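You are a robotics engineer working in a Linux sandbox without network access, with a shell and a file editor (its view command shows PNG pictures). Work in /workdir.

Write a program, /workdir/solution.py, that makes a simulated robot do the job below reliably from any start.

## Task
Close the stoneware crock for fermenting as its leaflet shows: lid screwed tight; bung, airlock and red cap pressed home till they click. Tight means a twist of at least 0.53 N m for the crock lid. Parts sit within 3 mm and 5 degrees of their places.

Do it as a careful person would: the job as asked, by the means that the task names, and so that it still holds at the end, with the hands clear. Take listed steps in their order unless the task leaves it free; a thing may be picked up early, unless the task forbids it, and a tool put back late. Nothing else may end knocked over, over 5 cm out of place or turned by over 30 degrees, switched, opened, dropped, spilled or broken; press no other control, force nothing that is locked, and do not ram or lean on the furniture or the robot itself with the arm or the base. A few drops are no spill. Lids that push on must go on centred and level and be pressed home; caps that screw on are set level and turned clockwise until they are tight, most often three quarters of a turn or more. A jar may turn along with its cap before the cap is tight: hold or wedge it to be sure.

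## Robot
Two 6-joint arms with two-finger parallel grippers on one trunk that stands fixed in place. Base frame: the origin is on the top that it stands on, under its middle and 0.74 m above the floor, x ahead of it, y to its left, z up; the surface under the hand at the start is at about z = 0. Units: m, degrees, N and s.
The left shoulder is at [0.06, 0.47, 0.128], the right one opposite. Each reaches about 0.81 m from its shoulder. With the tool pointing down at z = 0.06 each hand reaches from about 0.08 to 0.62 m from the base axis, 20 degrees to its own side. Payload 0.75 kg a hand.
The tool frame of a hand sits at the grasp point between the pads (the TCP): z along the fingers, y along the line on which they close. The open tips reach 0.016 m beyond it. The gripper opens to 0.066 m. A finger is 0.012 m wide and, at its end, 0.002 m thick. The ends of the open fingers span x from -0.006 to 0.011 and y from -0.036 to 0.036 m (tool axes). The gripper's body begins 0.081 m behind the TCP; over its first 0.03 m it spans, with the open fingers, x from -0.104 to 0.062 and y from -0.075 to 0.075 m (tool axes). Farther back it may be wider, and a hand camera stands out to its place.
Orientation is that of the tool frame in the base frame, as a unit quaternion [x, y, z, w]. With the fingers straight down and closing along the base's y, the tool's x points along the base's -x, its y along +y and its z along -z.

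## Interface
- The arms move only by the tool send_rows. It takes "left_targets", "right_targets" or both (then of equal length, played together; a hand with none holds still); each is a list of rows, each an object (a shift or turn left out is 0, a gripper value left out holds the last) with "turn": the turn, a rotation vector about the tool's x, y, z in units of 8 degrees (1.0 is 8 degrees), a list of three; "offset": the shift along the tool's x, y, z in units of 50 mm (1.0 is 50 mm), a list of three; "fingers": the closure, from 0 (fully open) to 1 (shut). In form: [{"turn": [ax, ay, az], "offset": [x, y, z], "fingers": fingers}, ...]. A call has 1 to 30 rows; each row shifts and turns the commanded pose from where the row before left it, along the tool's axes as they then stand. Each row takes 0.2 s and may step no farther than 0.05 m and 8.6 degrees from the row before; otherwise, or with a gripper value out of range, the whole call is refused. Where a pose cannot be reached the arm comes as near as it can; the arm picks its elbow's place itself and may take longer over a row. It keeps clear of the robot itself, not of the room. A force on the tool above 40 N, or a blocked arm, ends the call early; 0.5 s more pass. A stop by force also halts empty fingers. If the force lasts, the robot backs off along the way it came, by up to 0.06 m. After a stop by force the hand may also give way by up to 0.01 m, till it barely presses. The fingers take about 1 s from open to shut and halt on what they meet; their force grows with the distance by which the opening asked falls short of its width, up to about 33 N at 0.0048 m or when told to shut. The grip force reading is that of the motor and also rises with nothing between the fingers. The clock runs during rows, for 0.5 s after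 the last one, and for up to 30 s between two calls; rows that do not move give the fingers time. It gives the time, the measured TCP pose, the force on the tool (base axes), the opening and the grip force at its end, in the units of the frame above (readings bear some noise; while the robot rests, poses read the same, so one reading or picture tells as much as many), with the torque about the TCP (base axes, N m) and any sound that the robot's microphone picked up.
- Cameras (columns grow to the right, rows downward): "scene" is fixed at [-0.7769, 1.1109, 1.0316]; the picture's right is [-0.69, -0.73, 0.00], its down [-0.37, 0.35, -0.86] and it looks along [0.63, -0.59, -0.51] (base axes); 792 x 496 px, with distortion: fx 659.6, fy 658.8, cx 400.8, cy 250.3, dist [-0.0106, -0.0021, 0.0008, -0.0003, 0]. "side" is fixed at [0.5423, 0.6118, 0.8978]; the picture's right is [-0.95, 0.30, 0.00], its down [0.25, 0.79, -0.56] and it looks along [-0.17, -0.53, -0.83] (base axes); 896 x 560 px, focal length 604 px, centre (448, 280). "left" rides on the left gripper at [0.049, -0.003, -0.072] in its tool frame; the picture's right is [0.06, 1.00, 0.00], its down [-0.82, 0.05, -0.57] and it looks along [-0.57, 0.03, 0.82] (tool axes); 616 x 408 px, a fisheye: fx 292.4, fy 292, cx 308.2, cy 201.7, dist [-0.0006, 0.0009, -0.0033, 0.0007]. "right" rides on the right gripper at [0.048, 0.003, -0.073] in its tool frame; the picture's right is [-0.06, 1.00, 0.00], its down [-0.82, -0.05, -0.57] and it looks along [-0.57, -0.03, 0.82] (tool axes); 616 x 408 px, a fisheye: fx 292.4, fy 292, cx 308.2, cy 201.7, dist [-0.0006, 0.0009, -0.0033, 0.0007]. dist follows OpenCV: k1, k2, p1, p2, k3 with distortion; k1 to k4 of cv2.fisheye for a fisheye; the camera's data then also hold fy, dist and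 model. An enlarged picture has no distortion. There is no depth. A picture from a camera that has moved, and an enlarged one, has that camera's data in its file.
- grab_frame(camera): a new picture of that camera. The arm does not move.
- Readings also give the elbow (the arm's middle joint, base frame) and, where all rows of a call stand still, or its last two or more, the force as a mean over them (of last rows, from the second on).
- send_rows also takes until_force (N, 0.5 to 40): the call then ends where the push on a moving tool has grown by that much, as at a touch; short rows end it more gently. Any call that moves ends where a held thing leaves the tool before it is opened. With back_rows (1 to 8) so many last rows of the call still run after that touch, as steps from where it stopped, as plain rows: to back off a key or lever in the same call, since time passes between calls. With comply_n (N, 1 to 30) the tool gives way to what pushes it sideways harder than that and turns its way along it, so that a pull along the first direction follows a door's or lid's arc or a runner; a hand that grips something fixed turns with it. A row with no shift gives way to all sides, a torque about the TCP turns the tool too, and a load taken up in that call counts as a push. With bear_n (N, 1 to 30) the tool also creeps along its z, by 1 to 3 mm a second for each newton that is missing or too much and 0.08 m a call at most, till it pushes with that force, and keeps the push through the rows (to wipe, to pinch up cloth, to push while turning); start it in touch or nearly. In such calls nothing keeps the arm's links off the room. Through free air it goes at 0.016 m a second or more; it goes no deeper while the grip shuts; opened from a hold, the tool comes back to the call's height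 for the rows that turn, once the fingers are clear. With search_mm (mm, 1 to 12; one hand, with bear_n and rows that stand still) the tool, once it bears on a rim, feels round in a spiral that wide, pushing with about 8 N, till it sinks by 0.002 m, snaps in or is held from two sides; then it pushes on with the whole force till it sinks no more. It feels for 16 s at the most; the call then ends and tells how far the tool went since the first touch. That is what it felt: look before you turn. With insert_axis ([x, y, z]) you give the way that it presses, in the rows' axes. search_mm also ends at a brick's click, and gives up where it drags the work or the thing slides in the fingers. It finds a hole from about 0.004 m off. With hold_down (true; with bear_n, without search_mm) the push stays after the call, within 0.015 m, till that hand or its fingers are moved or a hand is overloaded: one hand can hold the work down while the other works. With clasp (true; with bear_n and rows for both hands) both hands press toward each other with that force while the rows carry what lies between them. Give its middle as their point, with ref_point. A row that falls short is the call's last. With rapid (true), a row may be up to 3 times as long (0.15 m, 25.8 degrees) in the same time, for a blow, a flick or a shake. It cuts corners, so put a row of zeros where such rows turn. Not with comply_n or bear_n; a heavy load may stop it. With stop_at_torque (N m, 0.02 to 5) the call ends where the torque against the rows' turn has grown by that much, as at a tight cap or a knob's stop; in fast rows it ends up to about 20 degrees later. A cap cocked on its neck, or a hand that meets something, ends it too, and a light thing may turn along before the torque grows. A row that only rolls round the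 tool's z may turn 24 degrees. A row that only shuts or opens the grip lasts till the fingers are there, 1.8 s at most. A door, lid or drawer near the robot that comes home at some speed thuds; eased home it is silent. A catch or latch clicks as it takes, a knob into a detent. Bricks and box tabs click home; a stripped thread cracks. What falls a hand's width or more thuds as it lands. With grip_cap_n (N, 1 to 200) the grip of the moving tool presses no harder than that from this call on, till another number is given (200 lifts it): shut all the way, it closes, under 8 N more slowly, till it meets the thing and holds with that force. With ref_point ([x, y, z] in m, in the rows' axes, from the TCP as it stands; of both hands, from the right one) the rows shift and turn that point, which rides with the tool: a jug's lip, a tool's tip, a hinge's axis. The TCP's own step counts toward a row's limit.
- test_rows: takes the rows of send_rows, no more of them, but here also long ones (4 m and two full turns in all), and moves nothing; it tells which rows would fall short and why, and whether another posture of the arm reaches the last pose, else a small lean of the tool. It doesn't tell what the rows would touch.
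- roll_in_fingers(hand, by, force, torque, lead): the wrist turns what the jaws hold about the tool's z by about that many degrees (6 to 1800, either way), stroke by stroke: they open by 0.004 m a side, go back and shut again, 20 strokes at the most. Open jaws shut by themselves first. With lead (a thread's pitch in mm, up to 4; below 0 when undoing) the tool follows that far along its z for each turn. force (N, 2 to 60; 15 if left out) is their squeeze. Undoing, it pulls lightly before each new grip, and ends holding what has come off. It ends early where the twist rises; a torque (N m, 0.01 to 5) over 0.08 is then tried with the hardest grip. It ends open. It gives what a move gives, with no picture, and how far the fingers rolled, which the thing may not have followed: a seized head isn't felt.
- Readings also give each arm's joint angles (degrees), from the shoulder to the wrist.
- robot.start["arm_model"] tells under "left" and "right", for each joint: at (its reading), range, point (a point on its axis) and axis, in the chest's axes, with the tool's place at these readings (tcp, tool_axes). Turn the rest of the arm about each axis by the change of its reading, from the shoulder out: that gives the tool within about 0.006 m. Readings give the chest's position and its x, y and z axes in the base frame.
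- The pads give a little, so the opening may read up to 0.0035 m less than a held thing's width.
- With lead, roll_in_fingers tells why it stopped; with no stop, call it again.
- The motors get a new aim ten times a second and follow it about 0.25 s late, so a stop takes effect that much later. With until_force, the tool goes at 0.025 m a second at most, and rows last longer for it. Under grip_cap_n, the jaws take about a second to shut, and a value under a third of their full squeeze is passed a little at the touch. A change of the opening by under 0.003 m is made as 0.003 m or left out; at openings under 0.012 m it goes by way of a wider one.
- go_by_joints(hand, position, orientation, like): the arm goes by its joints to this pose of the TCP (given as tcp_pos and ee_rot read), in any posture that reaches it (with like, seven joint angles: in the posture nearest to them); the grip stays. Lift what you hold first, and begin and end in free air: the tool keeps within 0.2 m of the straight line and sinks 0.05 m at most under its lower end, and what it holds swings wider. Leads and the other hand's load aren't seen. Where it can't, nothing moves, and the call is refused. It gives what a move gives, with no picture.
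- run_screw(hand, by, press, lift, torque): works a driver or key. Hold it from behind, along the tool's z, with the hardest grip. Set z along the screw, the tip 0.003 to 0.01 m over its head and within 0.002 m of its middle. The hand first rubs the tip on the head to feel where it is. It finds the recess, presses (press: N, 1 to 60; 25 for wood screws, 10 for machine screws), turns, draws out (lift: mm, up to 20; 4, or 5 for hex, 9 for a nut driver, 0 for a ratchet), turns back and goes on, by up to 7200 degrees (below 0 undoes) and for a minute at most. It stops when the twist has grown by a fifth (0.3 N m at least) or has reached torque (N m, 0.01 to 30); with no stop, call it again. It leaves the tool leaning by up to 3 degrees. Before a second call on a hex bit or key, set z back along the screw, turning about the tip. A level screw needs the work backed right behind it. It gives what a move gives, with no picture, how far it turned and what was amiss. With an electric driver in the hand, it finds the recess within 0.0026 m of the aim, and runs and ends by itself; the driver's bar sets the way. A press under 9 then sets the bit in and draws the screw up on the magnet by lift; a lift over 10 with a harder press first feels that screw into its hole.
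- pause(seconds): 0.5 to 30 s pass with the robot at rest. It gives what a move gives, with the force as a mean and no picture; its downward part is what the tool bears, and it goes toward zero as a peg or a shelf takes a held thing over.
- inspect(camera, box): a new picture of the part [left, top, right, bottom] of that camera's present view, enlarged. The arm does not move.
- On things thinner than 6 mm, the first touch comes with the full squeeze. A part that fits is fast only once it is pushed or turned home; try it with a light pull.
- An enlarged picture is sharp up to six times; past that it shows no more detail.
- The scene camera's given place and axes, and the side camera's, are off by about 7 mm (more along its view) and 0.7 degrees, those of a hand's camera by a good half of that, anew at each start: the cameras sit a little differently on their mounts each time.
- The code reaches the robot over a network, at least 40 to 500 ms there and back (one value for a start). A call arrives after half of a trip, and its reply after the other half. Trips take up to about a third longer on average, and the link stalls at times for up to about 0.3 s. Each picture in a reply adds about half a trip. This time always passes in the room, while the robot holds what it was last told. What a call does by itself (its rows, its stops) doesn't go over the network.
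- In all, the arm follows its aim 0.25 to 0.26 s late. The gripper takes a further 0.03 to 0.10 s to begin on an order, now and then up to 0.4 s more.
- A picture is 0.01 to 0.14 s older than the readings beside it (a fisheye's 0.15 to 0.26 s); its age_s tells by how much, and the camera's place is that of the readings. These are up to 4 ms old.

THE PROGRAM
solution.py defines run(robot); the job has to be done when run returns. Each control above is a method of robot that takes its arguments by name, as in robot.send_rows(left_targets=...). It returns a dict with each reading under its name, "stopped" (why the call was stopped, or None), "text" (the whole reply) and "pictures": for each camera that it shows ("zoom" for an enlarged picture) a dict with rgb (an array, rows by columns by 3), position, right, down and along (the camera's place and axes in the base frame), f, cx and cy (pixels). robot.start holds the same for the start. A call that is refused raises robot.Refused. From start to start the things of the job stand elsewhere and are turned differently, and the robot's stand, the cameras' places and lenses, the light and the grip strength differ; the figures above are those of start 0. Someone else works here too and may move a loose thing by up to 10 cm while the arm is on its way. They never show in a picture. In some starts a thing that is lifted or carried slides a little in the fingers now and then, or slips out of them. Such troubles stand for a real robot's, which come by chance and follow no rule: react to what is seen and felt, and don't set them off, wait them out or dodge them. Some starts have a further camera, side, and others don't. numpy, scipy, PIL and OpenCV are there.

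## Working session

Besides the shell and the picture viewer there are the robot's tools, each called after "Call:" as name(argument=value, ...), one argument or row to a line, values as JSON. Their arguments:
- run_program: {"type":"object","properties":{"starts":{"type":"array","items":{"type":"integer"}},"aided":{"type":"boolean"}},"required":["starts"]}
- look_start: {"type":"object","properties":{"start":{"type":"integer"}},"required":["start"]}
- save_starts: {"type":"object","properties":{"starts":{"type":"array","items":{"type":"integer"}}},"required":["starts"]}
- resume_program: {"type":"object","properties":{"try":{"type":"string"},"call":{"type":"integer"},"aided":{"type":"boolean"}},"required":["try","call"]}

Start 0 reads:
t: 0.0
left_tcp_pos: [0.2754, 0.0925, 0.2768]
left_ee_rot: [-0.001, 1.0, 0.006, -0.002]
left_wrist_force: [-0.5, 0.6, -0.2]
left_torque: [-0.03, -0.03, -0.01]
left_opening: 0.066
left_grasp_force: 0.1
left_joint angles: [60.3, 17.8, 0.0, 56.5, -0.1, 106.4, 60.3]
left_elbow: [0.1327, 0.3411, 0.3959]
right_tcp_pos: [0.3339, -0.12, 0.2775]
right_ee_rot: [-0.002, 1.0, -0.004, -0.003]
right_wrist_force: [0.8, -0.7, 0.0]
right_torque: [-0.05, 0.01, 0.01]
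right_opening: 0.066
right_grasp_force: 0.0
right_joint angles: [51.9, 20.2, 0.0, 52.7, 0.0, 107.7, 51.8]
right_elbow: [0.1579, -0.3439, 0.3891]
chest position: [0.0001, 0.0002, 0.1279]
chest axes: [[1.0, 0.0004, 0.0], [-0.0004, 1.0, 0.0], [0.0, 0.0, 1.0]]
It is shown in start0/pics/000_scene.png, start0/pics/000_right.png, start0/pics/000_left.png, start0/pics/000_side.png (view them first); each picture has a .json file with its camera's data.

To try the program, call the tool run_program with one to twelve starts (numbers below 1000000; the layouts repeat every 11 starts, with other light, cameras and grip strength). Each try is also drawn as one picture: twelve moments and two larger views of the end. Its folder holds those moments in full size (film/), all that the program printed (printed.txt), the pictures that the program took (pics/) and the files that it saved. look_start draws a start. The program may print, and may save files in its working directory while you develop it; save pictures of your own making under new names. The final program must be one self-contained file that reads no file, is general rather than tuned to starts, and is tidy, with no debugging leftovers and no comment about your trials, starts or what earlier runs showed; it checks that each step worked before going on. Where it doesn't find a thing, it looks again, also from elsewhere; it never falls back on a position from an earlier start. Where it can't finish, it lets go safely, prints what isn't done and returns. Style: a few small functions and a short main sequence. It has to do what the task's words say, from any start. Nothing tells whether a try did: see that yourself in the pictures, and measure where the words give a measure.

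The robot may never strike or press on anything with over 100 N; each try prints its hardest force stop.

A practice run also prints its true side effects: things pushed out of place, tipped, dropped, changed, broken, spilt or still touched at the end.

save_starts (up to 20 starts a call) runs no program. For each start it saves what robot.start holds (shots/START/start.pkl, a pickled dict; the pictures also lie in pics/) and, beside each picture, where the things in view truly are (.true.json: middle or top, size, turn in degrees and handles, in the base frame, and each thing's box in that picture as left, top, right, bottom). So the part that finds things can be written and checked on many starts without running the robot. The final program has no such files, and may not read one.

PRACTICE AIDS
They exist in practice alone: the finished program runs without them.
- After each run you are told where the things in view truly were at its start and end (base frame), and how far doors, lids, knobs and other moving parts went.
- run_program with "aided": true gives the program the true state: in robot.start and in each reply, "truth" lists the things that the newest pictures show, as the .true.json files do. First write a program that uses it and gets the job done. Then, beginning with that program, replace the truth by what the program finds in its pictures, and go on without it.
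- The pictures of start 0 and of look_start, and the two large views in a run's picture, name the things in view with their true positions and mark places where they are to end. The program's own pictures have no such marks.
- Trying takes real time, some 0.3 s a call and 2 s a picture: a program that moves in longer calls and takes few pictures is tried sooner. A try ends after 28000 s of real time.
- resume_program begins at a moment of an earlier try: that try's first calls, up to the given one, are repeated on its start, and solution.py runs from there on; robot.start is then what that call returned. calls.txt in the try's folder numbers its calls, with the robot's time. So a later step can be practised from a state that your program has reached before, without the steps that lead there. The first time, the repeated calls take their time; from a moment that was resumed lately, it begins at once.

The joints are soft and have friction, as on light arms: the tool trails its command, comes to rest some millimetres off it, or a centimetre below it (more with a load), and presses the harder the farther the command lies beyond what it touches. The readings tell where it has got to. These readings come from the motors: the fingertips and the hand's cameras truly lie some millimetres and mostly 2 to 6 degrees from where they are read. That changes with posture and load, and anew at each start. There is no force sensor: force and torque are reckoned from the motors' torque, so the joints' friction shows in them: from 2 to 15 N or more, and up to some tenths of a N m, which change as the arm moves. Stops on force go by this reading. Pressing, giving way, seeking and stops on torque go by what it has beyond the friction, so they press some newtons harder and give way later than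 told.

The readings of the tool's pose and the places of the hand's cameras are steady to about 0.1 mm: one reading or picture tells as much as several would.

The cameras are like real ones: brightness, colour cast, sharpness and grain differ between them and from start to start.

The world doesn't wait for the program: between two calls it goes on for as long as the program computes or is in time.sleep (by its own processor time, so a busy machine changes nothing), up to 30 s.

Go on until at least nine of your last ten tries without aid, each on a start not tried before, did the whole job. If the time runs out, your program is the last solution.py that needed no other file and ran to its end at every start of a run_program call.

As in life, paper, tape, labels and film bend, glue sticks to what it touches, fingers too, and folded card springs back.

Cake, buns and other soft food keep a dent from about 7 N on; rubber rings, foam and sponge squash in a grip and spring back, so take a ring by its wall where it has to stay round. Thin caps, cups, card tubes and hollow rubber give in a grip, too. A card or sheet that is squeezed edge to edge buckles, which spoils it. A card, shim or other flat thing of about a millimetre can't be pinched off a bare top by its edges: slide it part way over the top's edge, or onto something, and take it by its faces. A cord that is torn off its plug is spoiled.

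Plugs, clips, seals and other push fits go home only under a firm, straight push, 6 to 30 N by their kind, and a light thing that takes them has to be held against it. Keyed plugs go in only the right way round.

```bash
cd /workdir; ls -laR . | head -50; for f in start0/pics/*.json; do echo $f; cat $f; echo; done; nproc; free -g; python3 -c "import cv2, scipy, numpy; print(cv2.__version__, scipy.__version__, numpy.__version__)"
```

```text
.:
total 16
drwxr-xr-x  4 agent agent 4096 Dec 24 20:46 .
drwxr-xr-x 22 root  root  4096 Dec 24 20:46 ..
drwxr-xr-x  2 agent agent 4096 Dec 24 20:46 pics
drwxr-xr-x  3 agent agent 4096 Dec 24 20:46 start0

./pics:
total 8
drwxr-xr-x 2 agent agent 4096 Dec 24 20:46 .
drwxr-xr-x 4 agent agent 4096 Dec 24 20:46 ..

./start0:
total 12
drwxr-xr-x 3 agent agent 4096 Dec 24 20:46 .
drwxr-xr-x 4 agent agent 4096 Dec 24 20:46 ..
drwxr-xr-x 2 agent agent 4096 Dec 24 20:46 pics

./start0/pics:
total 1812
drwxr-xr-x 2 agent agent   4096 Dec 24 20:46 .
drwxr-xr-x 3 agent agent   4096 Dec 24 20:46 ..
-rw-r--r-- 1 agent agent    275 Jan  1  1970 000_left.json
-rw-r--r-- 1 agent agent 329585 Jan  1  1970 000_left.png
-rw-r--r-- 1 agent agent    276 Jan  1  1970 000_right.json
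-rw-r--r-- 1 agent agent 285682 Jan  1  1970 000_right.png
-rw-r--r-- 1 agent agent    278 Jan  1  1970 000_scene.json
-rw-r--r-- 1 agent agent 493355 Jan  1  1970 000_scene.png
-rw-r--r-- 1 agent agent    197 Jan  1  1970 000_side.json
-rw-r--r-- 1 agent agent 716207 Jan  1  1970 000_side.png
start0/pics/000_left.json
{"position": [0.2272, 0.0878, 0.3499], "right": [-0.0602, 0.9981, 0.0135], "down": [0.8197, 0.0417, 0.5712], "along": [0.5696, 0.0454, -0.8207], "f": 292.4, "cx": 308.2, "cy": 201.7, "fy": 292.0, "dist": [-0.0006, 0.0009, -0.0033, 0.0007], "model": "fisheye", "age_s": 0.234}
start0/pics/000_right.json
{"position": [0.2868, -0.1168, 0.3515], "right": [0.0582, 0.9983, -0.0067], "down": [0.8207, -0.044, 0.5697], "along": [0.5684, -0.0387, -0.8219], "f": 292.4, "cx": 308.2, "cy": 201.7, "fy": 292.0, "dist": [-0.0006, 0.0009, -0.0033, 0.0007], "model": "fisheye", "age_s": 0.22}
start0/pics/000_scene.json
{"position": [-0.7769, 1.1109, 1.0316], "right": [-0.6867, -0.7269, 0.0], "down": [-0.3704, 0.35, -0.8604], "along": [0.6254, -0.5909, -0.5096], "f": 659.6, "cx": 400.8, "cy": 250.3, "fy": 658.8, "dist": [-0.0106, -0.0021, 0.0008, -0.0003, 0], "model": "radial", "age_s": 0.066}
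start0/pics/000_side.json
{"position": [0.5423, 0.6118, 0.8978], "right": [-0.9525, 0.3046, 0.0], "down": [0.2525, 0.7894, -0.5596], "along": [-0.1705, -0.533, -0.8288], "f": 603.7, "cx": 448.0, "cy": 280.0, "age_s": 0.076}
2
               total        used        free      shared  buff/cache   available
Mem:               3           0           3           0           0           3
Swap:              0           0           0
4.12.0 1.16.1 2.3.5
```

View /workdir/start0/pics/000_scene.png

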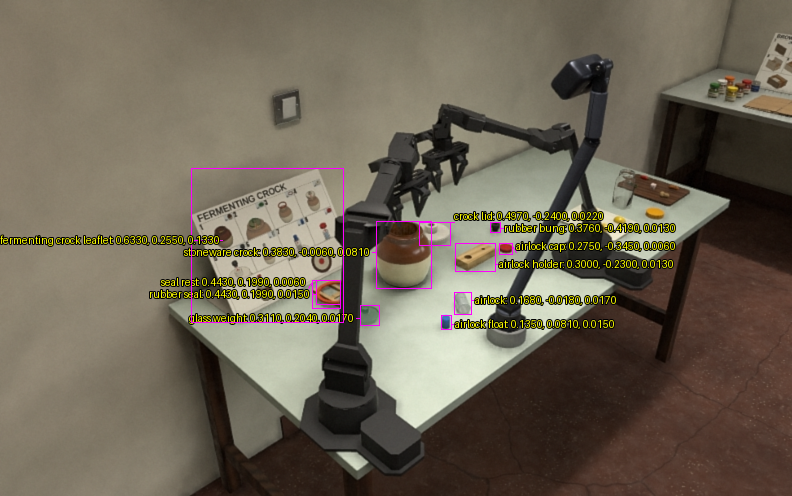

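View /workdir/start0/pics/000_side.png

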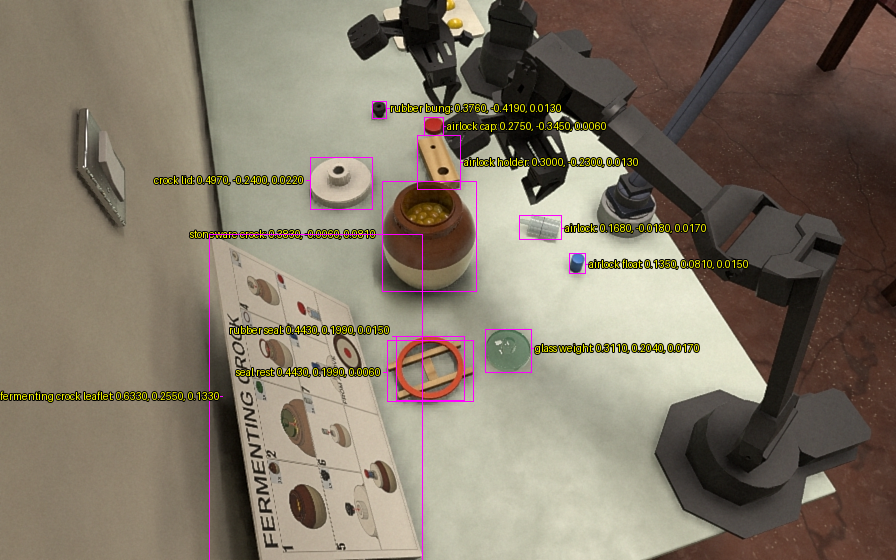

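View /workdir/start0/pics/000_left.png

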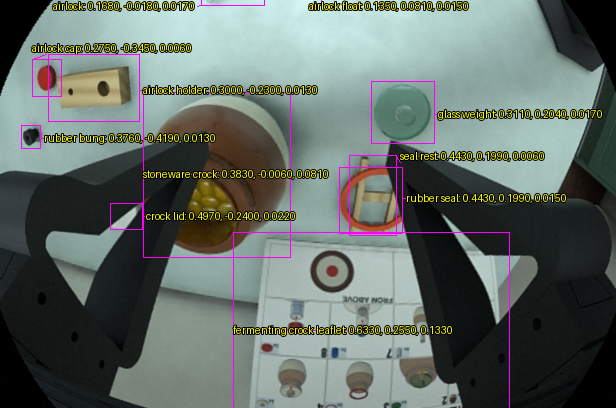

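View /workdir/start0/pics/000_right.png

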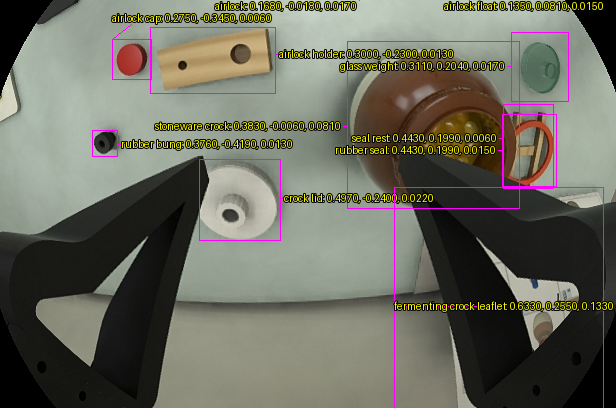

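Call:
save_starts(
  starts=[0,1,2,3,4,5,6,7,8,9,10,11,12,13,14,15,16,17,18,19],
)

```text
shots/0: start.pkl, pics/000_scene.true.json, pics/000_right.true.json, pics/000_left.true.json, pics/000_side.true.json
shots/1: start.pkl, pics/000_scene.true.json, pics/000_right.true.json, pics/000_left.true.json, pics/000_side.true.json
shots/2: start.pkl, pics/000_scene.true.json, pics/000_right.true.json, pics/000_left.true.json, pics/000_side.true.json
shots/3: start.pkl, pics/000_scene.true.json, pics/000_right.true.json, pics/000_left.true.json, pics/000_side.true.json
shots/4: start.pkl, pics/000_scene.true.json, pics/000_right.true.json, pics/000_left.true.json, pics/000_side.true.json
shots/5: start.pkl, pics/000_scene.true.json, pics/000_right.true.json, pics/000_left.true.json, pics/000_side.true.json
shots/6: start.pkl, pics/000_scene.true.json, pics/000_right.true.json, pics/000_left.true.json, pics/000_side.true.json
shots/7: start.pkl, pics/000_scene.true.json, pics/000_right.true.json, pics/000_left.true.json, pics/000_side.true.json
shots/8: start.pkl, pics/000_scene.true.json, pics/000_right.true.json, pics/000_left.true.json, pics/000_side.true.json
shots/9: start.pkl, pics/000_scene.true.json, pics/000_right.true.json, pics/000_left.true.json, pics/000_side.true.json
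shots/10: start.pkl, pics/000_scene.true.json, pics/000_right.true.json, pics/000_left.true.json, pics/000_side.true.json
shots/11: start.pkl, pics/000_scene.true.json, pics/000_right.true.json, pics/000_left.true.json, pics/000_side.true.json
shots/12: start.pkl, pics/000_scene.true.json, pics/000_right.true.json, pics/000_left.true.json, pics/000_side.true.json
shots/13: start.pkl, pics/000_scene.true.json, pics/000_right.true.json, pics/000_left.true.json, pics/000_side.true.json
shots/14: start.pkl, pics/000_scene.true.json, pics/000_right.true.json, pics/000_left.true.json, pics/000_side.true.json
shots/15: start.pkl, pics/000_scene.true.json, pics/000_right.true.json, pics/000_left.true.json, pics/000_side.true.json
shots/16: start.pkl, pics/000_scene.true.json, pics/000_right.true.json, pics/000_left.true.json, pics/000_side.true.json
shots/17: start.pkl, pics/000_scene.true.json, pics/000_right.true.json, pics/000_left.true.json, pics/000_side.true.json
shots/18: start.pkl, pics/000_scene.true.json, pics/000_right.true.json, pics/000_left.true.json, pics/000_side.true.json
shots/19: start.pkl, pics/000_scene.true.json, pics/000_right.true.json, pics/000_left.true.json, pics/000_side.true.json
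```

```bash
cd /workdir; ls -R shots/0; cat shots/0/pics/*side.true.json; python3 - <<'E'
import pickle
d=pickle.load(open('shots/0/start.pkl','rb'))
for k,v in d.items():
    if k=='pictures':
        for c,p in v.items(): print(c,{a:(b if a!='rgb' else b.shape) for a,b in p.items()})
    else: print(k,repr(v))
E
```

```text
shots/0:
pics
start.pkl

shots/0/pics:
000_left.json
000_left.png
000_left.true.json
000_right.json
000_right.png
000_right.true.json
000_scene.json
000_scene.png
000_scene.true.json
000_side.json
000_side.png
000_side.true.json
{"time_s": 0.0, "things": [{"name": "stoneware crock", "centre": [0.383, -0.006, 0.081], "size": [0.16, 0.16, 0.162], "yaw": 117.0, "tilt": 0, "foot_top_z": [0.0, 0.162], "box": [382, 181, 476, 291]}, {"name": "glass weight", "centre": [0.311, 0.204, 0.017], "size": [0.074, 0.074, 0.034], "yaw": -52.0, "tilt": 0, "foot_top_z": [0.0, 0.034], "box": [485, 329, 531, 372]}, {"name": "rubber seal", "centre": [0.443, 0.199, 0.015], "size": [0.106, 0.106, 0.006], "yaw": -86.0, "tilt": 0, "foot_top_z": [0.012, 0.018], "box": [396, 336, 464, 400]}, {"name": "airlock float", "centre": [0.135, 0.081, 0.015], "size": [0.023, 0.023, 0.03], "yaw": -169.0, "tilt": 0, "foot_top_z": [0.0, 0.03], "box": [569, 253, 585, 273]}, {"name": "crock lid", "centre": [0.497, -0.24, 0.022], "size": [0.119, 0.119, 0.044], "yaw": -92.0, "tilt": 0, "foot_top_z": [0.0, 0.044], "box": [310, 157, 372, 209]}, {"name": "rubber bung", "centre": [0.376, -0.419, 0.013], "size": [0.029, 0.029, 0.026], "yaw": -7.0, "tilt": 0, "foot_top_z": [0.0, 0.026], "box": [372, 101, 386, 118]}, {"name": "airlock", "centre": [0.168, -0.018, 0.017], "size": [0.035, 0.035, 0.074], "yaw": 145.0, "tilt": 91, "foot_top_z": [-0.001, 0.035], "box": [519, 215, 561, 239]}, {"name": "airlock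 cap", "centre": [0.275, -0.345, 0.006], "size": [0.042, 0.042, 0.012], "yaw": 10.0, "tilt": 0, "foot_top_z": [0.0, 0.012], "box": [424, 117, 443, 135]}, {"name": "airlock holder", "centre": [0.3, -0.23, 0.013], "size": [0.13, 0.05, 0.026], "yaw": -90.0, "tilt": 0, "foot_top_z": [0.0, 0.026], "box": [417, 135, 460, 189]}, {"name": "seal rest", "centre": [0.443, 0.199, 0.006], "size": [0.062, 0.125, 0.012], "yaw": -86.0, "tilt": 0, "foot_top_z": [0.0, 0.012], "box": [387, 340, 473, 401]}, {"name": "fermenting crock leaflet", "centre": [0.633, 0.255, 0.133], "size": [0.42, 0.193, 0.265], "yaw": -88.0, "tilt": 0, "foot_top_z": [0.0, 0.265], "box": [209, 234, 422, 560]}]}stopped None
text 't: 0.0\nleft_tcp_pos: [0.2754, 0.0925, 0.2768]\nleft_ee_rot: [-0.001, 1.0, 0.006, -0.002]\nleft_wrist_force: [-0.5, 0.6, -0.2]\nleft_torque: [-0.03, -0.03, -0.01]\nleft_opening: 0.066\nleft_grasp_force: 0.1\nleft_joint angles: [60.3, 17.8, 0.0, 56.5, -0.1, 106.4, 60.3]\nleft_elbow: [0.1327, 0.3411, 0.3959]\nright_tcp_pos: [0.3339, -0.12, 0.2775]\nright_ee_rot: [-0.002, 1.0, -0.004, -0.003]\nright_wrist_force: [0.8, -0.7, 0.0]\nright_torque: [-0.05, 0.01, 0.01]\nright_opening: 0.066\nright_grasp_force: 0.0\nright_joint angles: [51.9, 20.2, 0.0, 52.7, 0.0, 107.7, 51.8]\nright_elbow: [0.1579, -0.3439, 0.3891]\nchest position: [0.0001, 0.0002, 0.1279]\nchest axes: [[1.0, 0.0004, 0.0], [-0.0004, 1.0, 0.0], [0.0, 0.0, 1.0]]'
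t 0.0
left_tcp_pos [0.2754, 0.0925, 0.2768]
left_ee_rot [-0.001, 1.0, 0.006, -0.002]
left_wrist_force [-0.5, 0.6, -0.2]
left_torque [-0.03, -0.03, -0.01]
left_opening 0.066
left_grasp_force 0.1
left_joint angles [60.3, 17.8, 0.0, 56.5, -0.1, 106.4, 60.3]
left_elbow [0.1327, 0.3411, 0.3959]
right_tcp_pos [0.3339, -0.12, 0.2775]
right_ee_rot [-0.002, 1.0, -0.004, -0.003]
right_wrist_force [0.8, -0.7, 0.0]
right_torque [-0.05, 0.01, 0.01]
right_opening 0.066
right_grasp_force 0.0
right_joint angles [51.9, 20.2, 0.0, 52.7, 0.0, 107.7, 51.8]
right_elbow [0.1579, -0.3439, 0.3891]
chest position [0.0001, 0.0002, 0.1279]
chest axes [[1.0, 0.0004, 0.0], [-0.0004, 1.0, 0.0], [0.0, 0.0, 1.0]]
scene {'position': array([-0.7769,  1.1109,  1.0316]), 'right': array([-0.6867, -0.7269,  0.    ]), 'down': array([-0.3704,  0.35  , -0.8604]), 'along': array([ 0.6254, -0.5909, -0.5096]), 'f': 659.6, 'cx': 400.8, 'cy': 250.3, 'fy': 658.8, 'dist': array([-0.0106, -0.0021,  0.0008, -0.0003,  0.    ]), 'model': 'radial', 'age_s': 0.066, 'rgb': (496, 792, 3)}
right {'position': array([ 0.2868, -0.1168,  0.3515]), 'right': array([ 0.0582,  0.9983, -0.0067]), 'down': array([ 0.8207, -0.044 ,  0.5697]), 'along': array([ 0.5684, -0.0387, -0.8219]), 'f': 292.4, 'cx': 308.2, 'cy': 201.7, 'fy': 292.0, 'dist': array([-0.0006,  0.0009, -0.0033,  0.0007]), 'model': 'fisheye', 'age_s': 0.22, 'rgb': (408, 616, 3)}
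left {'position': array([0.2272, 0.0878, 0.3499]), 'right': array([-0.0602,  0.9981,  0.0135]), 'down': array([0.8197, 0.0417, 0.5712]), 'along': array([ 0.5696,  0.0454, -0.8207]), 'f': 292.4, 'cx': 308.2, 'cy': 201.7, 'fy': 292.0, 'dist': array([-0.0006,  0.0009, -0.0033,  0.0007]), 'model': 'fisheye', 'age_s': 0.234, 'rgb': (408, 616, 3)}
side {'position': array([0.5423, 0.6118, 0.8978]), 'right': array([-0.9525,  0.3046,  0.    ]), 'down': array([ 0.2525,  0.7894, -0.5596]), 'along': array([-0.1705, -0.533 , -0.8288]), 'f': 603.7, 'cx': 448.0, 'cy': 280.0, 'age_s': 0.076, 'rgb': (560, 896, 3)}
arm_model {'left': {'at': [60.34, 17.78, 0.0, 56.54, -0.09, 106.4, 60.34], 'range': [[-175.0, 175.0], [-104.0, 70.0], [0.0, 0.0], [2.0, 178.0], [-175.0, 175.0], [-105.0, 126.0], [-175.0, 175.0]], 'point': [[0.06, 0.47, -0.048], [0.06, 0.47, 0.0], [0.06, 0.47, 0.0], [0.1334, 0.3411, 0.2675], [0.2287, 0.1738, 0.3216], [0.2763, 0.0901, 0.3486], [0.2758, 0.0913, 0.2439]], 'axis': [[0.0, 0.0, -1.0], [0.869, 0.4948, 0.0], [0.0, 0.0, 0.0], [0.869, 0.4948, 0.0], [-0.4764, 0.8367, -0.2703], [0.8688, 0.4952, 0.0016], [0.0048, -0.0116, 0.9999]], 'slides': [False, False, False, False, False, False, False], 'tcp': [0.2754, 0.0924, 0.1489], 'tool_axes': [[-1.0, -0.0013, 0.004], [-0.0012, 0.9999, 0.0116], [-0.004, 0.0116, -0.9999]]}, 'right': {'at': [51.95, 20.21, 0.0, 52.69, 0.02, 107.69, 51.76], 'range': [[-175.0, 175.0], [-104.0, 70.0], [0.0, 0.0], [2.0, 178.0], [-175.0, 175.0], [-105.0, 126.0], [-175.0, 175.0]], 'point': [[0.06, -0.47, -0.048], [0.06, -0.47, 0.0], [0.06, -0.47, 0.0], [0.1583, -0.3444, 0.261], [0.2762, -0.1938, 0.3198], [0.3351, -0.1186, 0.3492], [0.3344, -0.1194, 0.2444]], 'axis': [[0.0, 0.0, 1.0], [-0.7875, 0.6164, 0.0], [0.0, 0.0, 0.0], [-0.7875, 0.6164, 0.0], [0.5891,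 0.7527, 0.2939], [-0.7875, 0.6163, 0.0003], [-0.0066, -0.008, -0.9999]], 'slides': [False, False, False, False, False, False, False], 'tcp': [0.3338, -0.1202, 0.1494], 'tool_axes': [[-1.0, -0.0026, 0.0058], [-0.0026, 1.0, -0.008], [-0.0058, -0.008, -1.0]]}}
```

```bash
cd /workdir; python3 - <<'E'
import json,glob
for s in range(20):
    T={}
    for f in glob.glob(f'shots/{s}/pics/*.true.json'):
        for t in json.load(open(f))['things']: T[t['name']]=t
    print('==',s)
    if s<12:
      for n,t in sorted(T.items()): print('   ',n,t['centre'],t['size'],t['yaw'],t['tilt'],t['foot_top_z'],{k:v for k,v in t.items() if k not in('name','centre','size','yaw','tilt','foot_top_z','box')} or '')
E
```

```text
== 0
    airlock [0.168, -0.018, 0.017] [0.035, 0.035, 0.074] 145.0 91 [-0.001, 0.035] 
    airlock cap [0.275, -0.345, 0.006] [0.042, 0.042, 0.012] 10.0 0 [0.0, 0.012] 
    airlock float [0.135, 0.081, 0.015] [0.023, 0.023, 0.03] -169.0 0 [0.0, 0.03] 
    airlock holder [0.3, -0.23, 0.013] [0.13, 0.05, 0.026] -90.0 0 [0.0, 0.026] 
    crock lid [0.497, -0.24, 0.022] [0.119, 0.119, 0.044] -92.0 0 [0.0, 0.044] 
    fermenting crock leaflet [0.633, 0.255, 0.133] [0.42, 0.193, 0.265] -88.0 0 [0.0, 0.265] 
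    glass weight [0.311, 0.204, 0.017] [0.074, 0.074, 0.034] -52.0 0 [0.0, 0.034] 
    rubber bung [0.376, -0.419, 0.013] [0.029, 0.029, 0.026] -7.0 0 [0.0, 0.026] 
    rubber seal [0.443, 0.199, 0.015] [0.106, 0.106, 0.006] -86.0 0 [0.012, 0.018] 
    seal rest [0.443, 0.199, 0.006] [0.062, 0.125, 0.012] -86.0 0 [0.0, 0.012] 
    stoneware crock [0.383, -0.006, 0.081] [0.16, 0.16, 0.162] 117.0 0 [0.0, 0.162] 
== 1
    airlock [0.122, -0.214, 0.017] [0.035, 0.035, 0.074] -32.0 91 [-0.001, 0.035] 
    airlock cap [0.23, -0.314, 0.006] [0.042, 0.042, 0.012] -22.0 0 [0.0, 0.012] 
    airlock float [0.131, 0.2, 0.015] [0.023, 0.023, 0.03] -128.0 0 [0.0, 0.03] 
    airlock holder [0.25, -0.18, 0.013] [0.13, 0.05, 0.026] -90.0 0 [0.0, 0.026] 
    crock lid [0.557, -0.197, 0.022] [0.119, 0.119, 0.044] -55.0 0 [0.0, 0.044] 
    fermenting crock leaflet [0.579, 0.286, 0.133] [0.42, 0.193, 0.265] -92.0 0 [0.0, 0.265] 
    glass weight [0.244, 0.189, 0.017] [0.074, 0.074, 0.034] -93.0 0 [0.0, 0.034] Traceback (most recent call last):
  File "<stdin>", line 8, in <module>
KeyError: 'size'
```

```bash
cd /workdir; python3 - <<'E'
import cv2,numpy as np
ims=[cv2.imread(f'shots/{s}/pics/000_side.png')[:, 100:800] for s in range(12)]
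ims=[cv2.resize(i,(600,480),interpolation=cv2.INTER_AREA) for i in ims]
cv2.imwrite('pics/sides.png',np.vstack([np.hstack(ims[i*3:i*3+3]) for i in range(4)]))
E
```

```text
(no output)
```

```bash
cd /workdir; python3 - <<'E'
import json,glob
for s in range(20):
    T={}
    for f in glob.glob(f'shots/{s}/pics/*.true.json'):
        for t in json.load(open(f))['things']:
            if 'size' in t or t['name'] not in T: T[t['name']]=t
    print('==',s)
    if s<13:
      for n,t in sorted(T.items()): print('   ',n,t.get('centre'),t.get('size') if s<3 else '',t.get('yaw'),t.get('tilt'),{k:v for k,v in t.items() if k not in('name','centre','size','yaw','tilt','foot_top_z','box')} or '')
E
```

```text
== 0
    airlock [0.168, -0.018, 0.017] [0.035, 0.035, 0.074] 145.0 91 
    airlock cap [0.275, -0.345, 0.006] [0.042, 0.042, 0.012] 10.0 0 
    airlock float [0.135, 0.081, 0.015] [0.023, 0.023, 0.03] -169.0 0 
    airlock holder [0.3, -0.23, 0.013] [0.13, 0.05, 0.026] -90.0 0 
    crock lid [0.497, -0.24, 0.022] [0.119, 0.119, 0.044] -92.0 0 
    fermenting crock leaflet [0.633, 0.255, 0.133] [0.42, 0.193, 0.265] -88.0 0 
    glass weight [0.311, 0.204, 0.017] [0.074, 0.074, 0.034] -52.0 0 
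    rubber bung [0.376, -0.419, 0.013] [0.029, 0.029, 0.026] -7.0 0 
    rubber seal [0.443, 0.199, 0.015] [0.106, 0.106, 0.006] -86.0 0 
    seal rest [0.443, 0.199, 0.006] [0.062, 0.125, 0.012] -86.0 0 
    stoneware crock [0.383, -0.006, 0.081] [0.16, 0.16, 0.162] 117.0 0 
== 1
    airlock [0.122, -0.214, 0.017] [0.035, 0.035, 0.074] -32.0 91 
    airlock cap [0.23, -0.314, 0.006] [0.042, 0.042, 0.012] -22.0 0 
    airlock float [0.131, 0.2, 0.015] [0.023, 0.023, 0.03] -128.0 0 
    airlock holder [0.25, -0.18, 0.013] [0.13, 0.05, 0.026] -90.0 0 
    crock lid [0.557, -0.197, 0.022] [0.119, 0.119, 0.044] -55.0 0 
    fermenting crock leaflet [0.579, 0.286, 0.133] [0.42, 0.193, 0.265] -92.0 0 
    glass weight [0.244, 0.189, 0.017] [0.074, 0.074, 0.034] -93.0 0 
    light switch rocker [0.684, 0.15, 0.453] None None None {'handles': [[0.684, 0.15, 0.433]], 'moves': 'turns', 'axis': [0.0, -1.0, 0.0], 'pivot': [0.685, 0.15, 0.453], 'now': 7.0, 'shut_open': [-7.0, 7.0]}
    rubber bung [0.391, -0.359, 0.013] [0.029, 0.029, 0.026] 110.0 0 
    rubber seal [0.382, 0.207, 0.015] [0.106, 0.106, 0.006] -103.0 0 
    seal rest [0.382, 0.207, 0.006] [0.062, 0.125, 0.012] -103.0 0 
    stoneware crock [0.272, 0.029, 0.081] [0.16, 0.16, 0.162] 16.0 0 
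== 2
    airlock [0.378, -0.389, 0.017] [0.035, 0.035, 0.074] -93.0 91 
    airlock cap [0.19, -0.307, 0.006] [0.042, 0.042, 0.012] 90.0 0 
    airlock float [0.269, 0.236, 0.015] [0.023, 0.023, 0.03] 114.0 0 
    airlock holder [0.25, -0.18, 0.013] [0.13, 0.05, 0.026] -90.0 0 
    crock lid [0.492, -0.2, 0.022] [0.119, 0.119, 0.044] 113.0 0 
    fermenting crock leaflet [0.578, 0.346, 0.133] [0.42, 0.193, 0.265] -90.0 0 
    glass weight [0.133, -0.003, 0.017] [0.074, 0.074, 0.034] -94.0 0 
    light switch rocker [0.684, 0.15, 0.453] None None None {'handles': [[0.684, 0.15, 0.433]], 'moves': 'turns', 'axis': [0.0, -1.0, 0.0], 'pivot': [0.685, 0.15, 0.453], 'now': 7.0, 'shut_open': [-7.0, 7.0]}
    rubber bung [0.203, -0.095, 0.013] [0.029, 0.029, 0.026] -107.0 0 
    rubber seal [0.392, 0.225, 0.015] [0.106, 0.106, 0.006] -95.0 0 
    seal rest [0.392, 0.225, 0.006] [0.062, 0.125, 0.012] -95.0 0 
    stoneware crock [0.317, 0.052, 0.081] [0.16, 0.16, 0.162] -101.0 0 
== 3
    airlock [0.446, -0.174, 0.017]  -106.0 91 
    airlock cap [0.343, -0.358, 0.006]  -125.0 0 
    airlock float [0.49, 0.36, 0.015]  79.0 0 
    airlock holder [0.3, -0.18, 0.013]  -90.0 0 
    crock lid [0.567, -0.033, 0.022]  74.0 0 
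    glass weight [0.221, 0.182, 0.017]  149.0 0 
    rubber bung [0.442, -0.283, 0.013]  144.0 0 
    rubber seal [0.441, 0.191, 0.015]  -75.0 0 
    seal rest [0.441, 0.191, 0.006]  -75.0 0 
    stoneware crock [0.254, 0.018, 0.081]  -85.0 0 
== 4
    airlock [0.236, -0.183, 0.017]  99.0 91 
    airlock cap [0.371, -0.387, 0.006]  -104.0 0 
    airlock float [0.14, 0.241, 0.015]  164.0 0 
    airlock holder [0.3, -0.23, 0.013]  -90.0 0 
    crock lid [0.437, -0.11, 0.022]  -88.0 0 
    fermenting crock leaflet [0.629, 0.24, 0.133]  -90.0 0 
    glass weight [0.233, 0.141, 0.017]  -95.0 0 
    rubber bung [0.424, 0.08, 0.013]  82.0 0 
    rubber seal [0.396, 0.204, 0.015]  -80.0 0 
    seal rest [0.396, 0.204, 0.006]  -80.0 0 
    stoneware crock [0.252, -0.05, 0.081]  -180.0 0 
== 5
    airlock [0.23, -0.389, 0.017]  -36.0 91 
    airlock cap [0.55, -0.31, 0.006]  176.0 0 
    airlock float [0.251, 0.126, 0.015]  88.0 0 
    airlock holder [0.3, -0.23, 0.013]  -90.0 0 
    crock lid [0.443, -0.179, 0.022]  78.0 0 
    fermenting crock leaflet [0.634, 0.279, 0.133]  -89.0 0 
    glass weight [0.245, 0.245, 0.017]  -83.0 0 
    rubber bung [0.219, -0.034, 0.013]  118.0 0 
    rubber seal [0.43, 0.213, 0.015]  -82.0 0 
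    seal rest [0.43, 0.213, 0.006]  -82.0 0 
    stoneware crock [0.414, 0.009, 0.081]  -106.0 0 
== 6
    airlock [0.273, -0.088, 0.017]  142.0 91 
    airlock cap [0.362, -0.297, 0.006]  63.0 0 
    airlock float [0.154, -0.016, 0.015]  -147.0 0 
    airlock holder [0.25, -0.18, 0.013]  -90.0 0 
    crock lid [0.507, -0.308, 0.022]  -9.0 0 
    fermenting crock leaflet [0.571, 0.275, 0.133]  -90.0 0 
    glass weight [0.277, 0.1, 0.017]  -175.0 0 
    light switch rocker [0.683, 0.15, 0.453]  None None {'handles': [[0.684, 0.15, 0.433]], 'moves': 'turns', 'axis': [0.0, -1.0, 0.0], 'pivot': [0.685, 0.15, 0.453], 'now': 7.0, 'shut_open': [-7.0, 7.0]}
    rubber bung [0.254, -0.035, 0.013]  -173.0 0 
    rubber seal [0.342, 0.248, 0.015]  -104.0 0 
    seal rest [0.342, 0.248, 0.006]  -104.0 0 
    stoneware crock [0.451, -0.081, 0.081]  -120.0 0 
== 7
    airlock [0.166, -0.149, 0.017]  79.0 91 
    airlock cap [0.378, -0.326, 0.006]  -150.0 0 
    airlock float [0.251, 0.18, 0.015]  38.0 0 
    airlock holder [0.256, -0.147, 0.013]  -95.0 0 
    crock lid [0.501, -0.158, 0.022]  -130.0 0 
    fermenting crock leaflet [0.587, 0.287, 0.133]  -90.0 0 
    glass weight [0.186, 0.078, 0.017]  -121.0 0 
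    light switch rocker [0.684, 0.15, 0.453]  None None {'handles': [[0.684, 0.15, 0.433]], 'moves': 'turns', 'axis': [0.0, -1.0, 0.0], 'pivot': [0.685, 0.15, 0.453], 'now': 7.0, 'shut_open': [-7.0, 7.0]}
    rubber bung [0.169, -0.048, 0.013]  -60.0 0 
    rubber seal [0.392, 0.195, 0.015]  -81.0 0 
    seal rest [0.392, 0.195, 0.006]  -81.0 0 
    stoneware crock [0.37, 0.022, 0.081]  -89.0 0 
== 8
    airlock [0.17, -0.086, 0.017]  -18.0 91 
    airlock cap [0.193, -0.333, 0.006]  -103.0 0 
    airlock float [0.158, 0.14, 0.015]  23.0 0 
    airlock holder [0.25, -0.18, 0.013]  -90.0 0 
    crock lid [0.378, -0.191, 0.022]  -152.0 0 
    fermenting crock leaflet [0.582, 0.297, 0.133]  -91.0 0 
    glass weight [0.249, 0.194, 0.017]  -98.0 0 
    light switch rocker [0.683, 0.15, 0.453]  None None {'handles': [[0.684, 0.15, 0.433]], 'moves': 'turns', 'axis': [0.0, -1.0, 0.0], 'pivot': [0.685, 0.15, 0.453], 'now': 7.0, 'shut_open': [-7.0, 7.0]}
    rubber bung [0.176, -0.17, 0.013]  -153.0 0 
    rubber seal [0.387, 0.241, 0.015]  -104.0 0 
    seal rest [0.387, 0.241, 0.006]  -104.0 0 
    stoneware crock [0.312, 0.046, 0.081]  -92.0 0 
== 9
    airlock [0.238, -0.319, 0.017]  7.0 91 
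    airlock cap [0.402, -0.362, 0.006]  -1.0 0 
    airlock float [0.097, 0.231, 0.015]  149.0 0 
    airlock holder [0.25, -0.18, 0.013]  -90.0 0 
    crock lid [0.419, -0.212, 0.022]  167.0 0 
    fermenting crock leaflet [0.581, 0.296, 0.133]  -90.0 0 
    glass weight [0.436, -0.052, 0.017]  -178.0 0 
    light switch rocker [0.683, 0.15, 0.453]  None None {'handles': [[0.684, 0.15, 0.433]], 'moves': 'turns', 'axis': [0.0, -1.0, 0.0], 'pivot': [0.685, 0.15, 0.453], 'now': 7.0, 'shut_open': [-7.0, 7.0]}
    rubber bung [0.312, -0.322, 0.013]  -120.0 0 
    rubber seal [0.311, 0.266, 0.015]  -108.0 0 
    seal rest [0.311, 0.266, 0.006]  -108.0 0 
    stoneware crock [0.232, 0.015, 0.081]  -129.0 0 
== 10
    airlock [0.343, -0.244, 0.017]  180.0 91 
    airlock cap [0.197, -0.357, 0.006]  -18.0 0 
    airlock float [0.179, 0.212, 0.015]  168.0 0 
    airlock holder [0.25, -0.18, 0.013]  -90.0 0 
    crock lid [0.49, -0.223, 0.022]  12.0 0 
    fermenting crock leaflet [0.585, 0.264, 0.133]  -89.0 0 
    glass weight [0.398, -0.048, 0.017]  -52.0 0 
    light switch rocker [0.684, 0.15, 0.453]  None None {'handles': [[0.684, 0.15, 0.433]], 'moves': 'turns', 'axis': [0.0, -1.0, 0.0], 'pivot': [0.685, 0.15, 0.453], 'now': 7.0, 'shut_open': [-7.0, 7.0]}
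    rubber bung [0.328, -0.141, 0.013]  -147.0 0 
    rubber seal [0.392, 0.105, 0.015]  -73.0 0 
    seal rest [0.392, 0.105, 0.006]  -73.0 0 
    stoneware crock [0.184, -0.008, 0.081]  -86.0 0 
== 11
    airlock [0.168, -0.018, 0.017]  145.0 91 
    airlock cap [0.275, -0.345, 0.006]  10.0 0 
    airlock float [0.135, 0.081, 0.015]  -169.0 0 
    airlock holder [0.3, -0.23, 0.013]  -90.0 0 
    crock lid [0.497, -0.24, 0.022]  -92.0 0 
    fermenting crock leaflet [0.633, 0.254, 0.133]  -88.0 0 
    glass weight [0.312, 0.204, 0.017]  -52.0 0 
    light switch rocker [0.734, 0.1, 0.453]  None None {'handles': [[0.734, 0.1, 0.433]], 'moves': 'turns', 'axis': [0.0, -1.0, 0.0], 'pivot': [0.735, 0.1, 0.453], 'now': 7.0, 'shut_open': [-7.0, 7.0]}
    rubber bung [0.376, -0.419, 0.013]  -7.0 0 
    rubber seal [0.443, 0.199, 0.015]  -86.0 0 
    seal rest [0.443, 0.199, 0.006]  -86.0 0 
    stoneware crock [0.383, -0.006, 0.081]  117.0 0 
== 12
    airlock [0.122, -0.213, 0.017]  -32.0 91 
    airlock cap [0.23, -0.314, 0.006]  -22.0 0 
    airlock float [0.131, 0.2, 0.015]  -128.0 0 
    airlock holder [0.25, -0.18, 0.013]  -90.0 0 
    crock lid [0.557, -0.197, 0.022]  -55.0 0 
    fermenting crock leaflet [0.579, 0.286, 0.133]  -92.0 0 
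    glass weight [0.244, 0.189, 0.017]  -93.0 0 
    light switch rocker [0.683, 0.15, 0.453]  None None {'handles': [[0.684, 0.15, 0.433]], 'moves': 'turns', 'axis': [0.0, -1.0, 0.0], 'pivot': [0.685, 0.15, 0.453], 'now': 7.0, 'shut_open': [-7.0, 7.0]}
    rubber bung [0.391, -0.359, 0.013]  110.0 0 
    rubber seal [0.382, 0.207, 0.015]  -103.0 0 
    seal rest [0.382, 0.207, 0.006]  -103.0 0 
    stoneware crock [0.272, 0.029, 0.081]  16.0 0 
== 13
== 14
== 15
== 16
== 17
== 18
== 19
```

View /workdir/pics/sides.png

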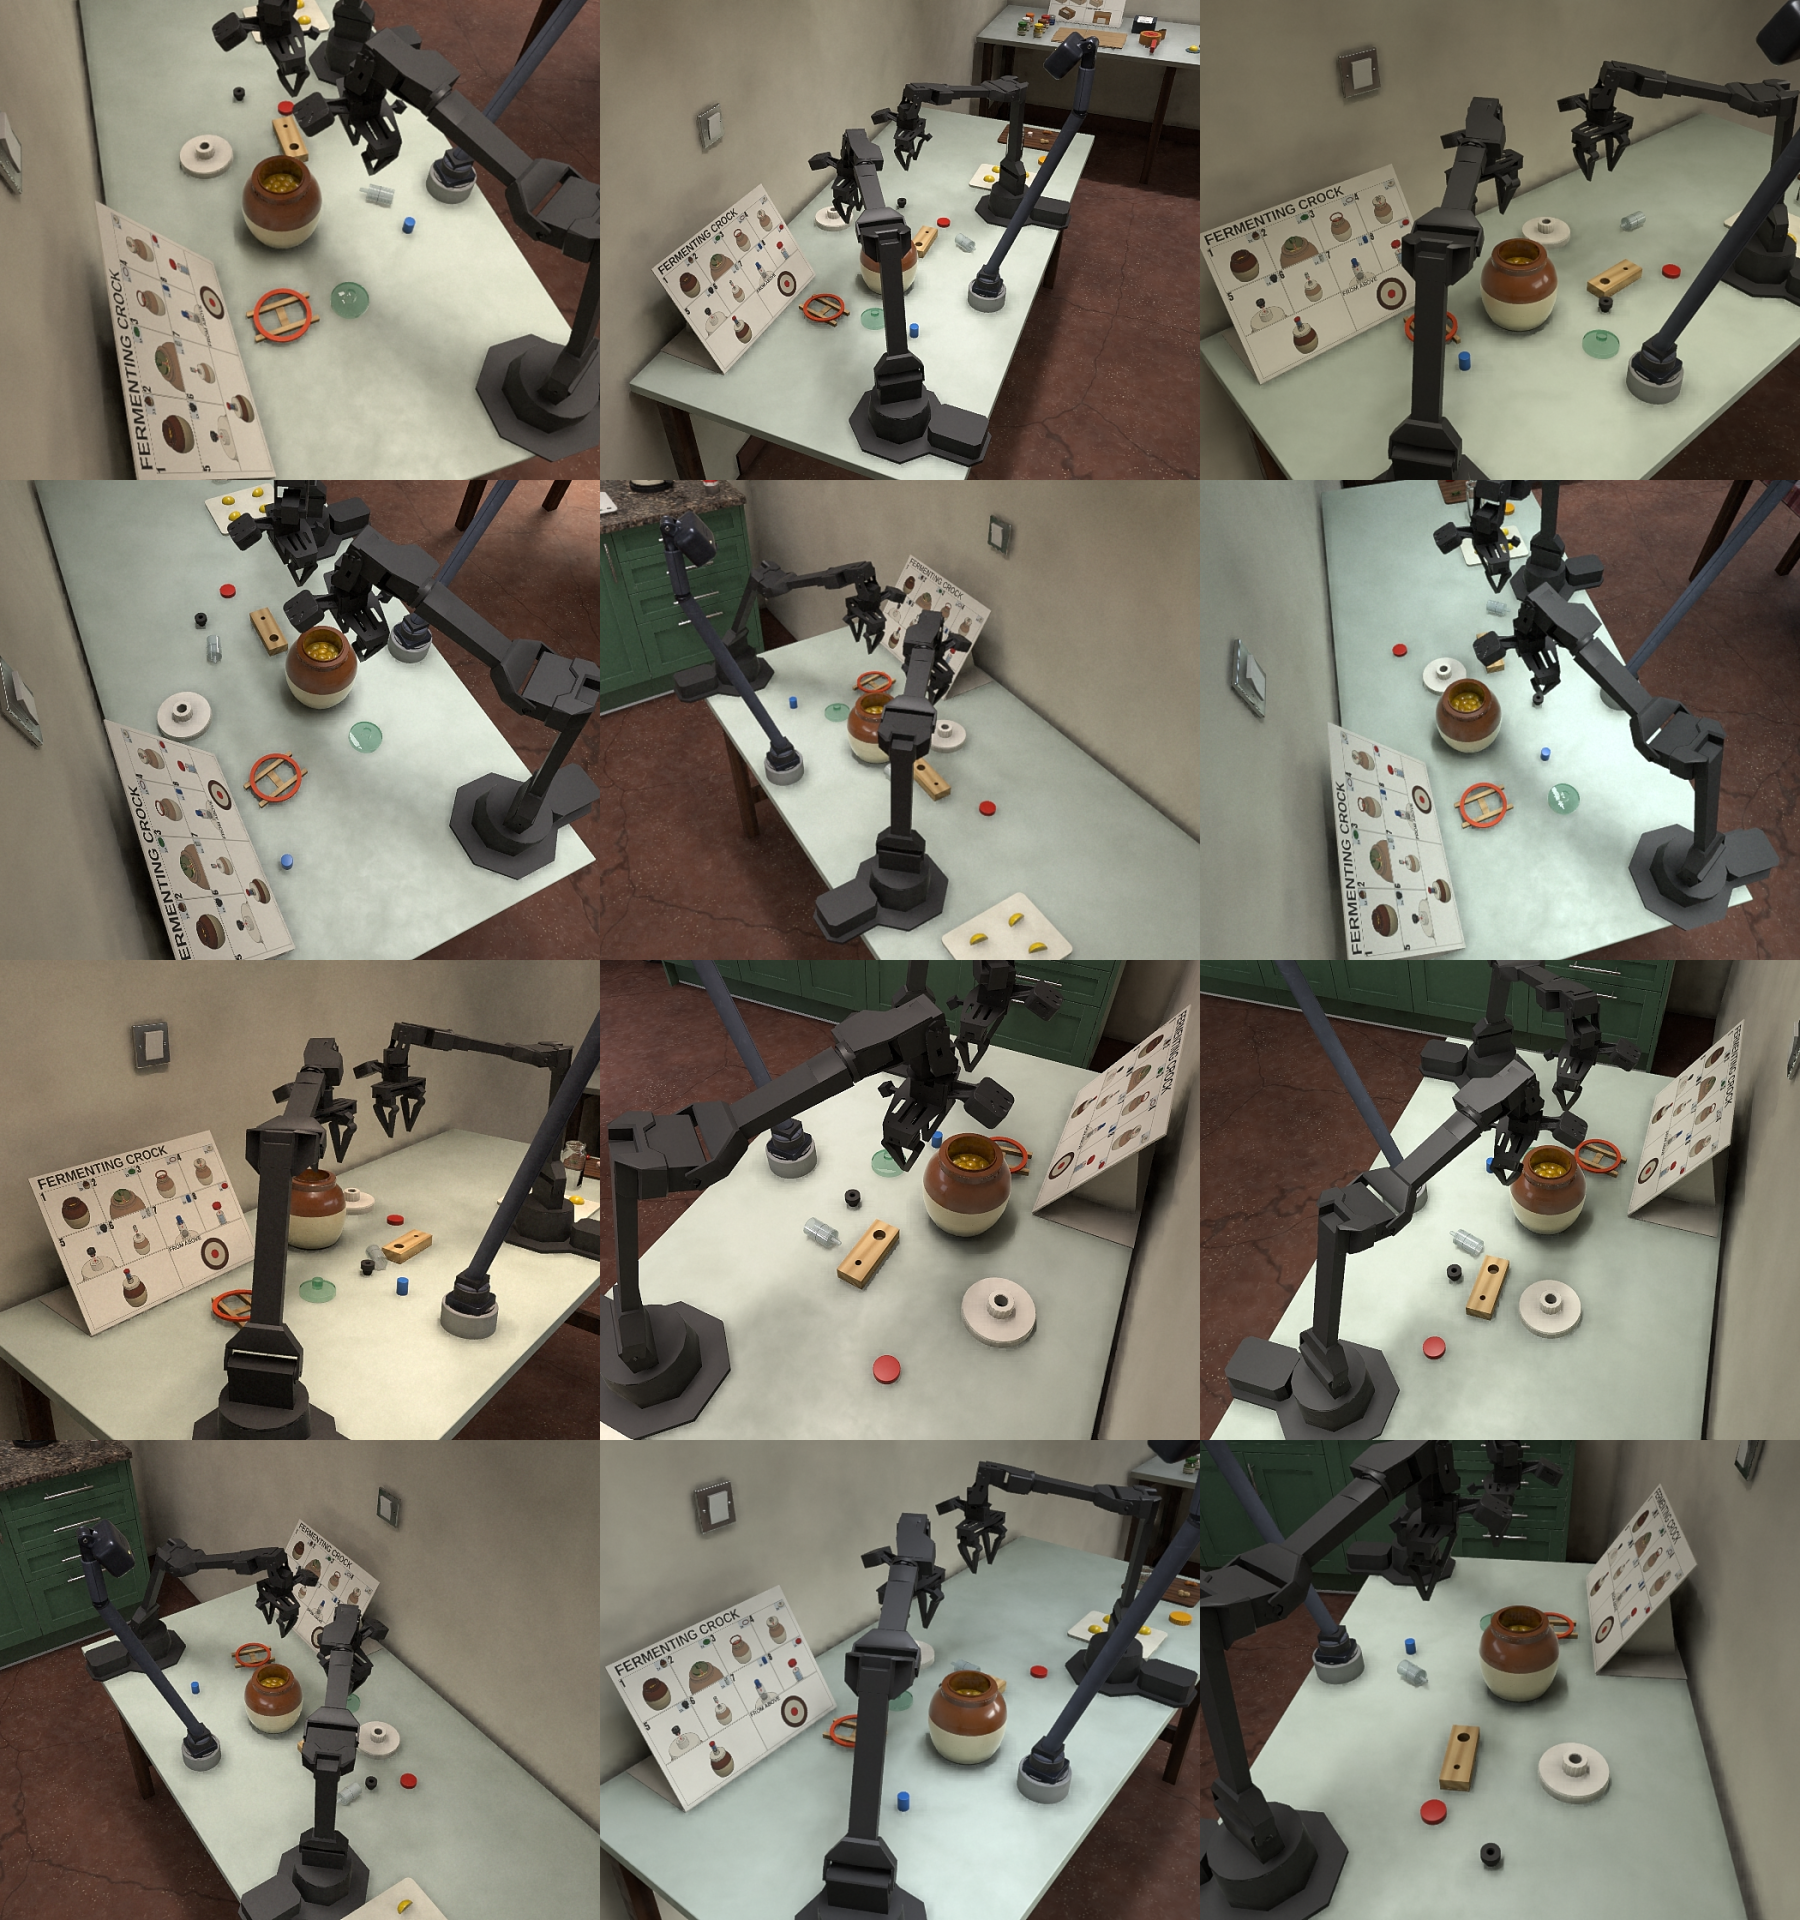

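```bash
cd /workdir; cat > solution.py <<'E'
import numpy as np, cv2, json
def save(n,p): cv2.imwrite(n+'.png',p['rgb'][:,:,::-1])
def run(robot):
    print(robot.start.keys())
    T={t['name']:t for t in robot.start['truth']}
    print(robot.start['truth'])
    for i,b in enumerate([[100,200,250,320],[210,180,360,300],[120,290,270,410],[230,250,380,370],[90,180,400,440]]):
        r=robot.inspect(camera='side',box=b)
        print(r['text'])
        print({k:(v if k!='rgb' else v.shape) for k,v in r['pictures']['zoom'].items()})
        save('leaf%d'%i,r['pictures']['zoom'])
    print(r.keys())
    print([a for a in dir(robot)])
E
```

```text
(no output)
```

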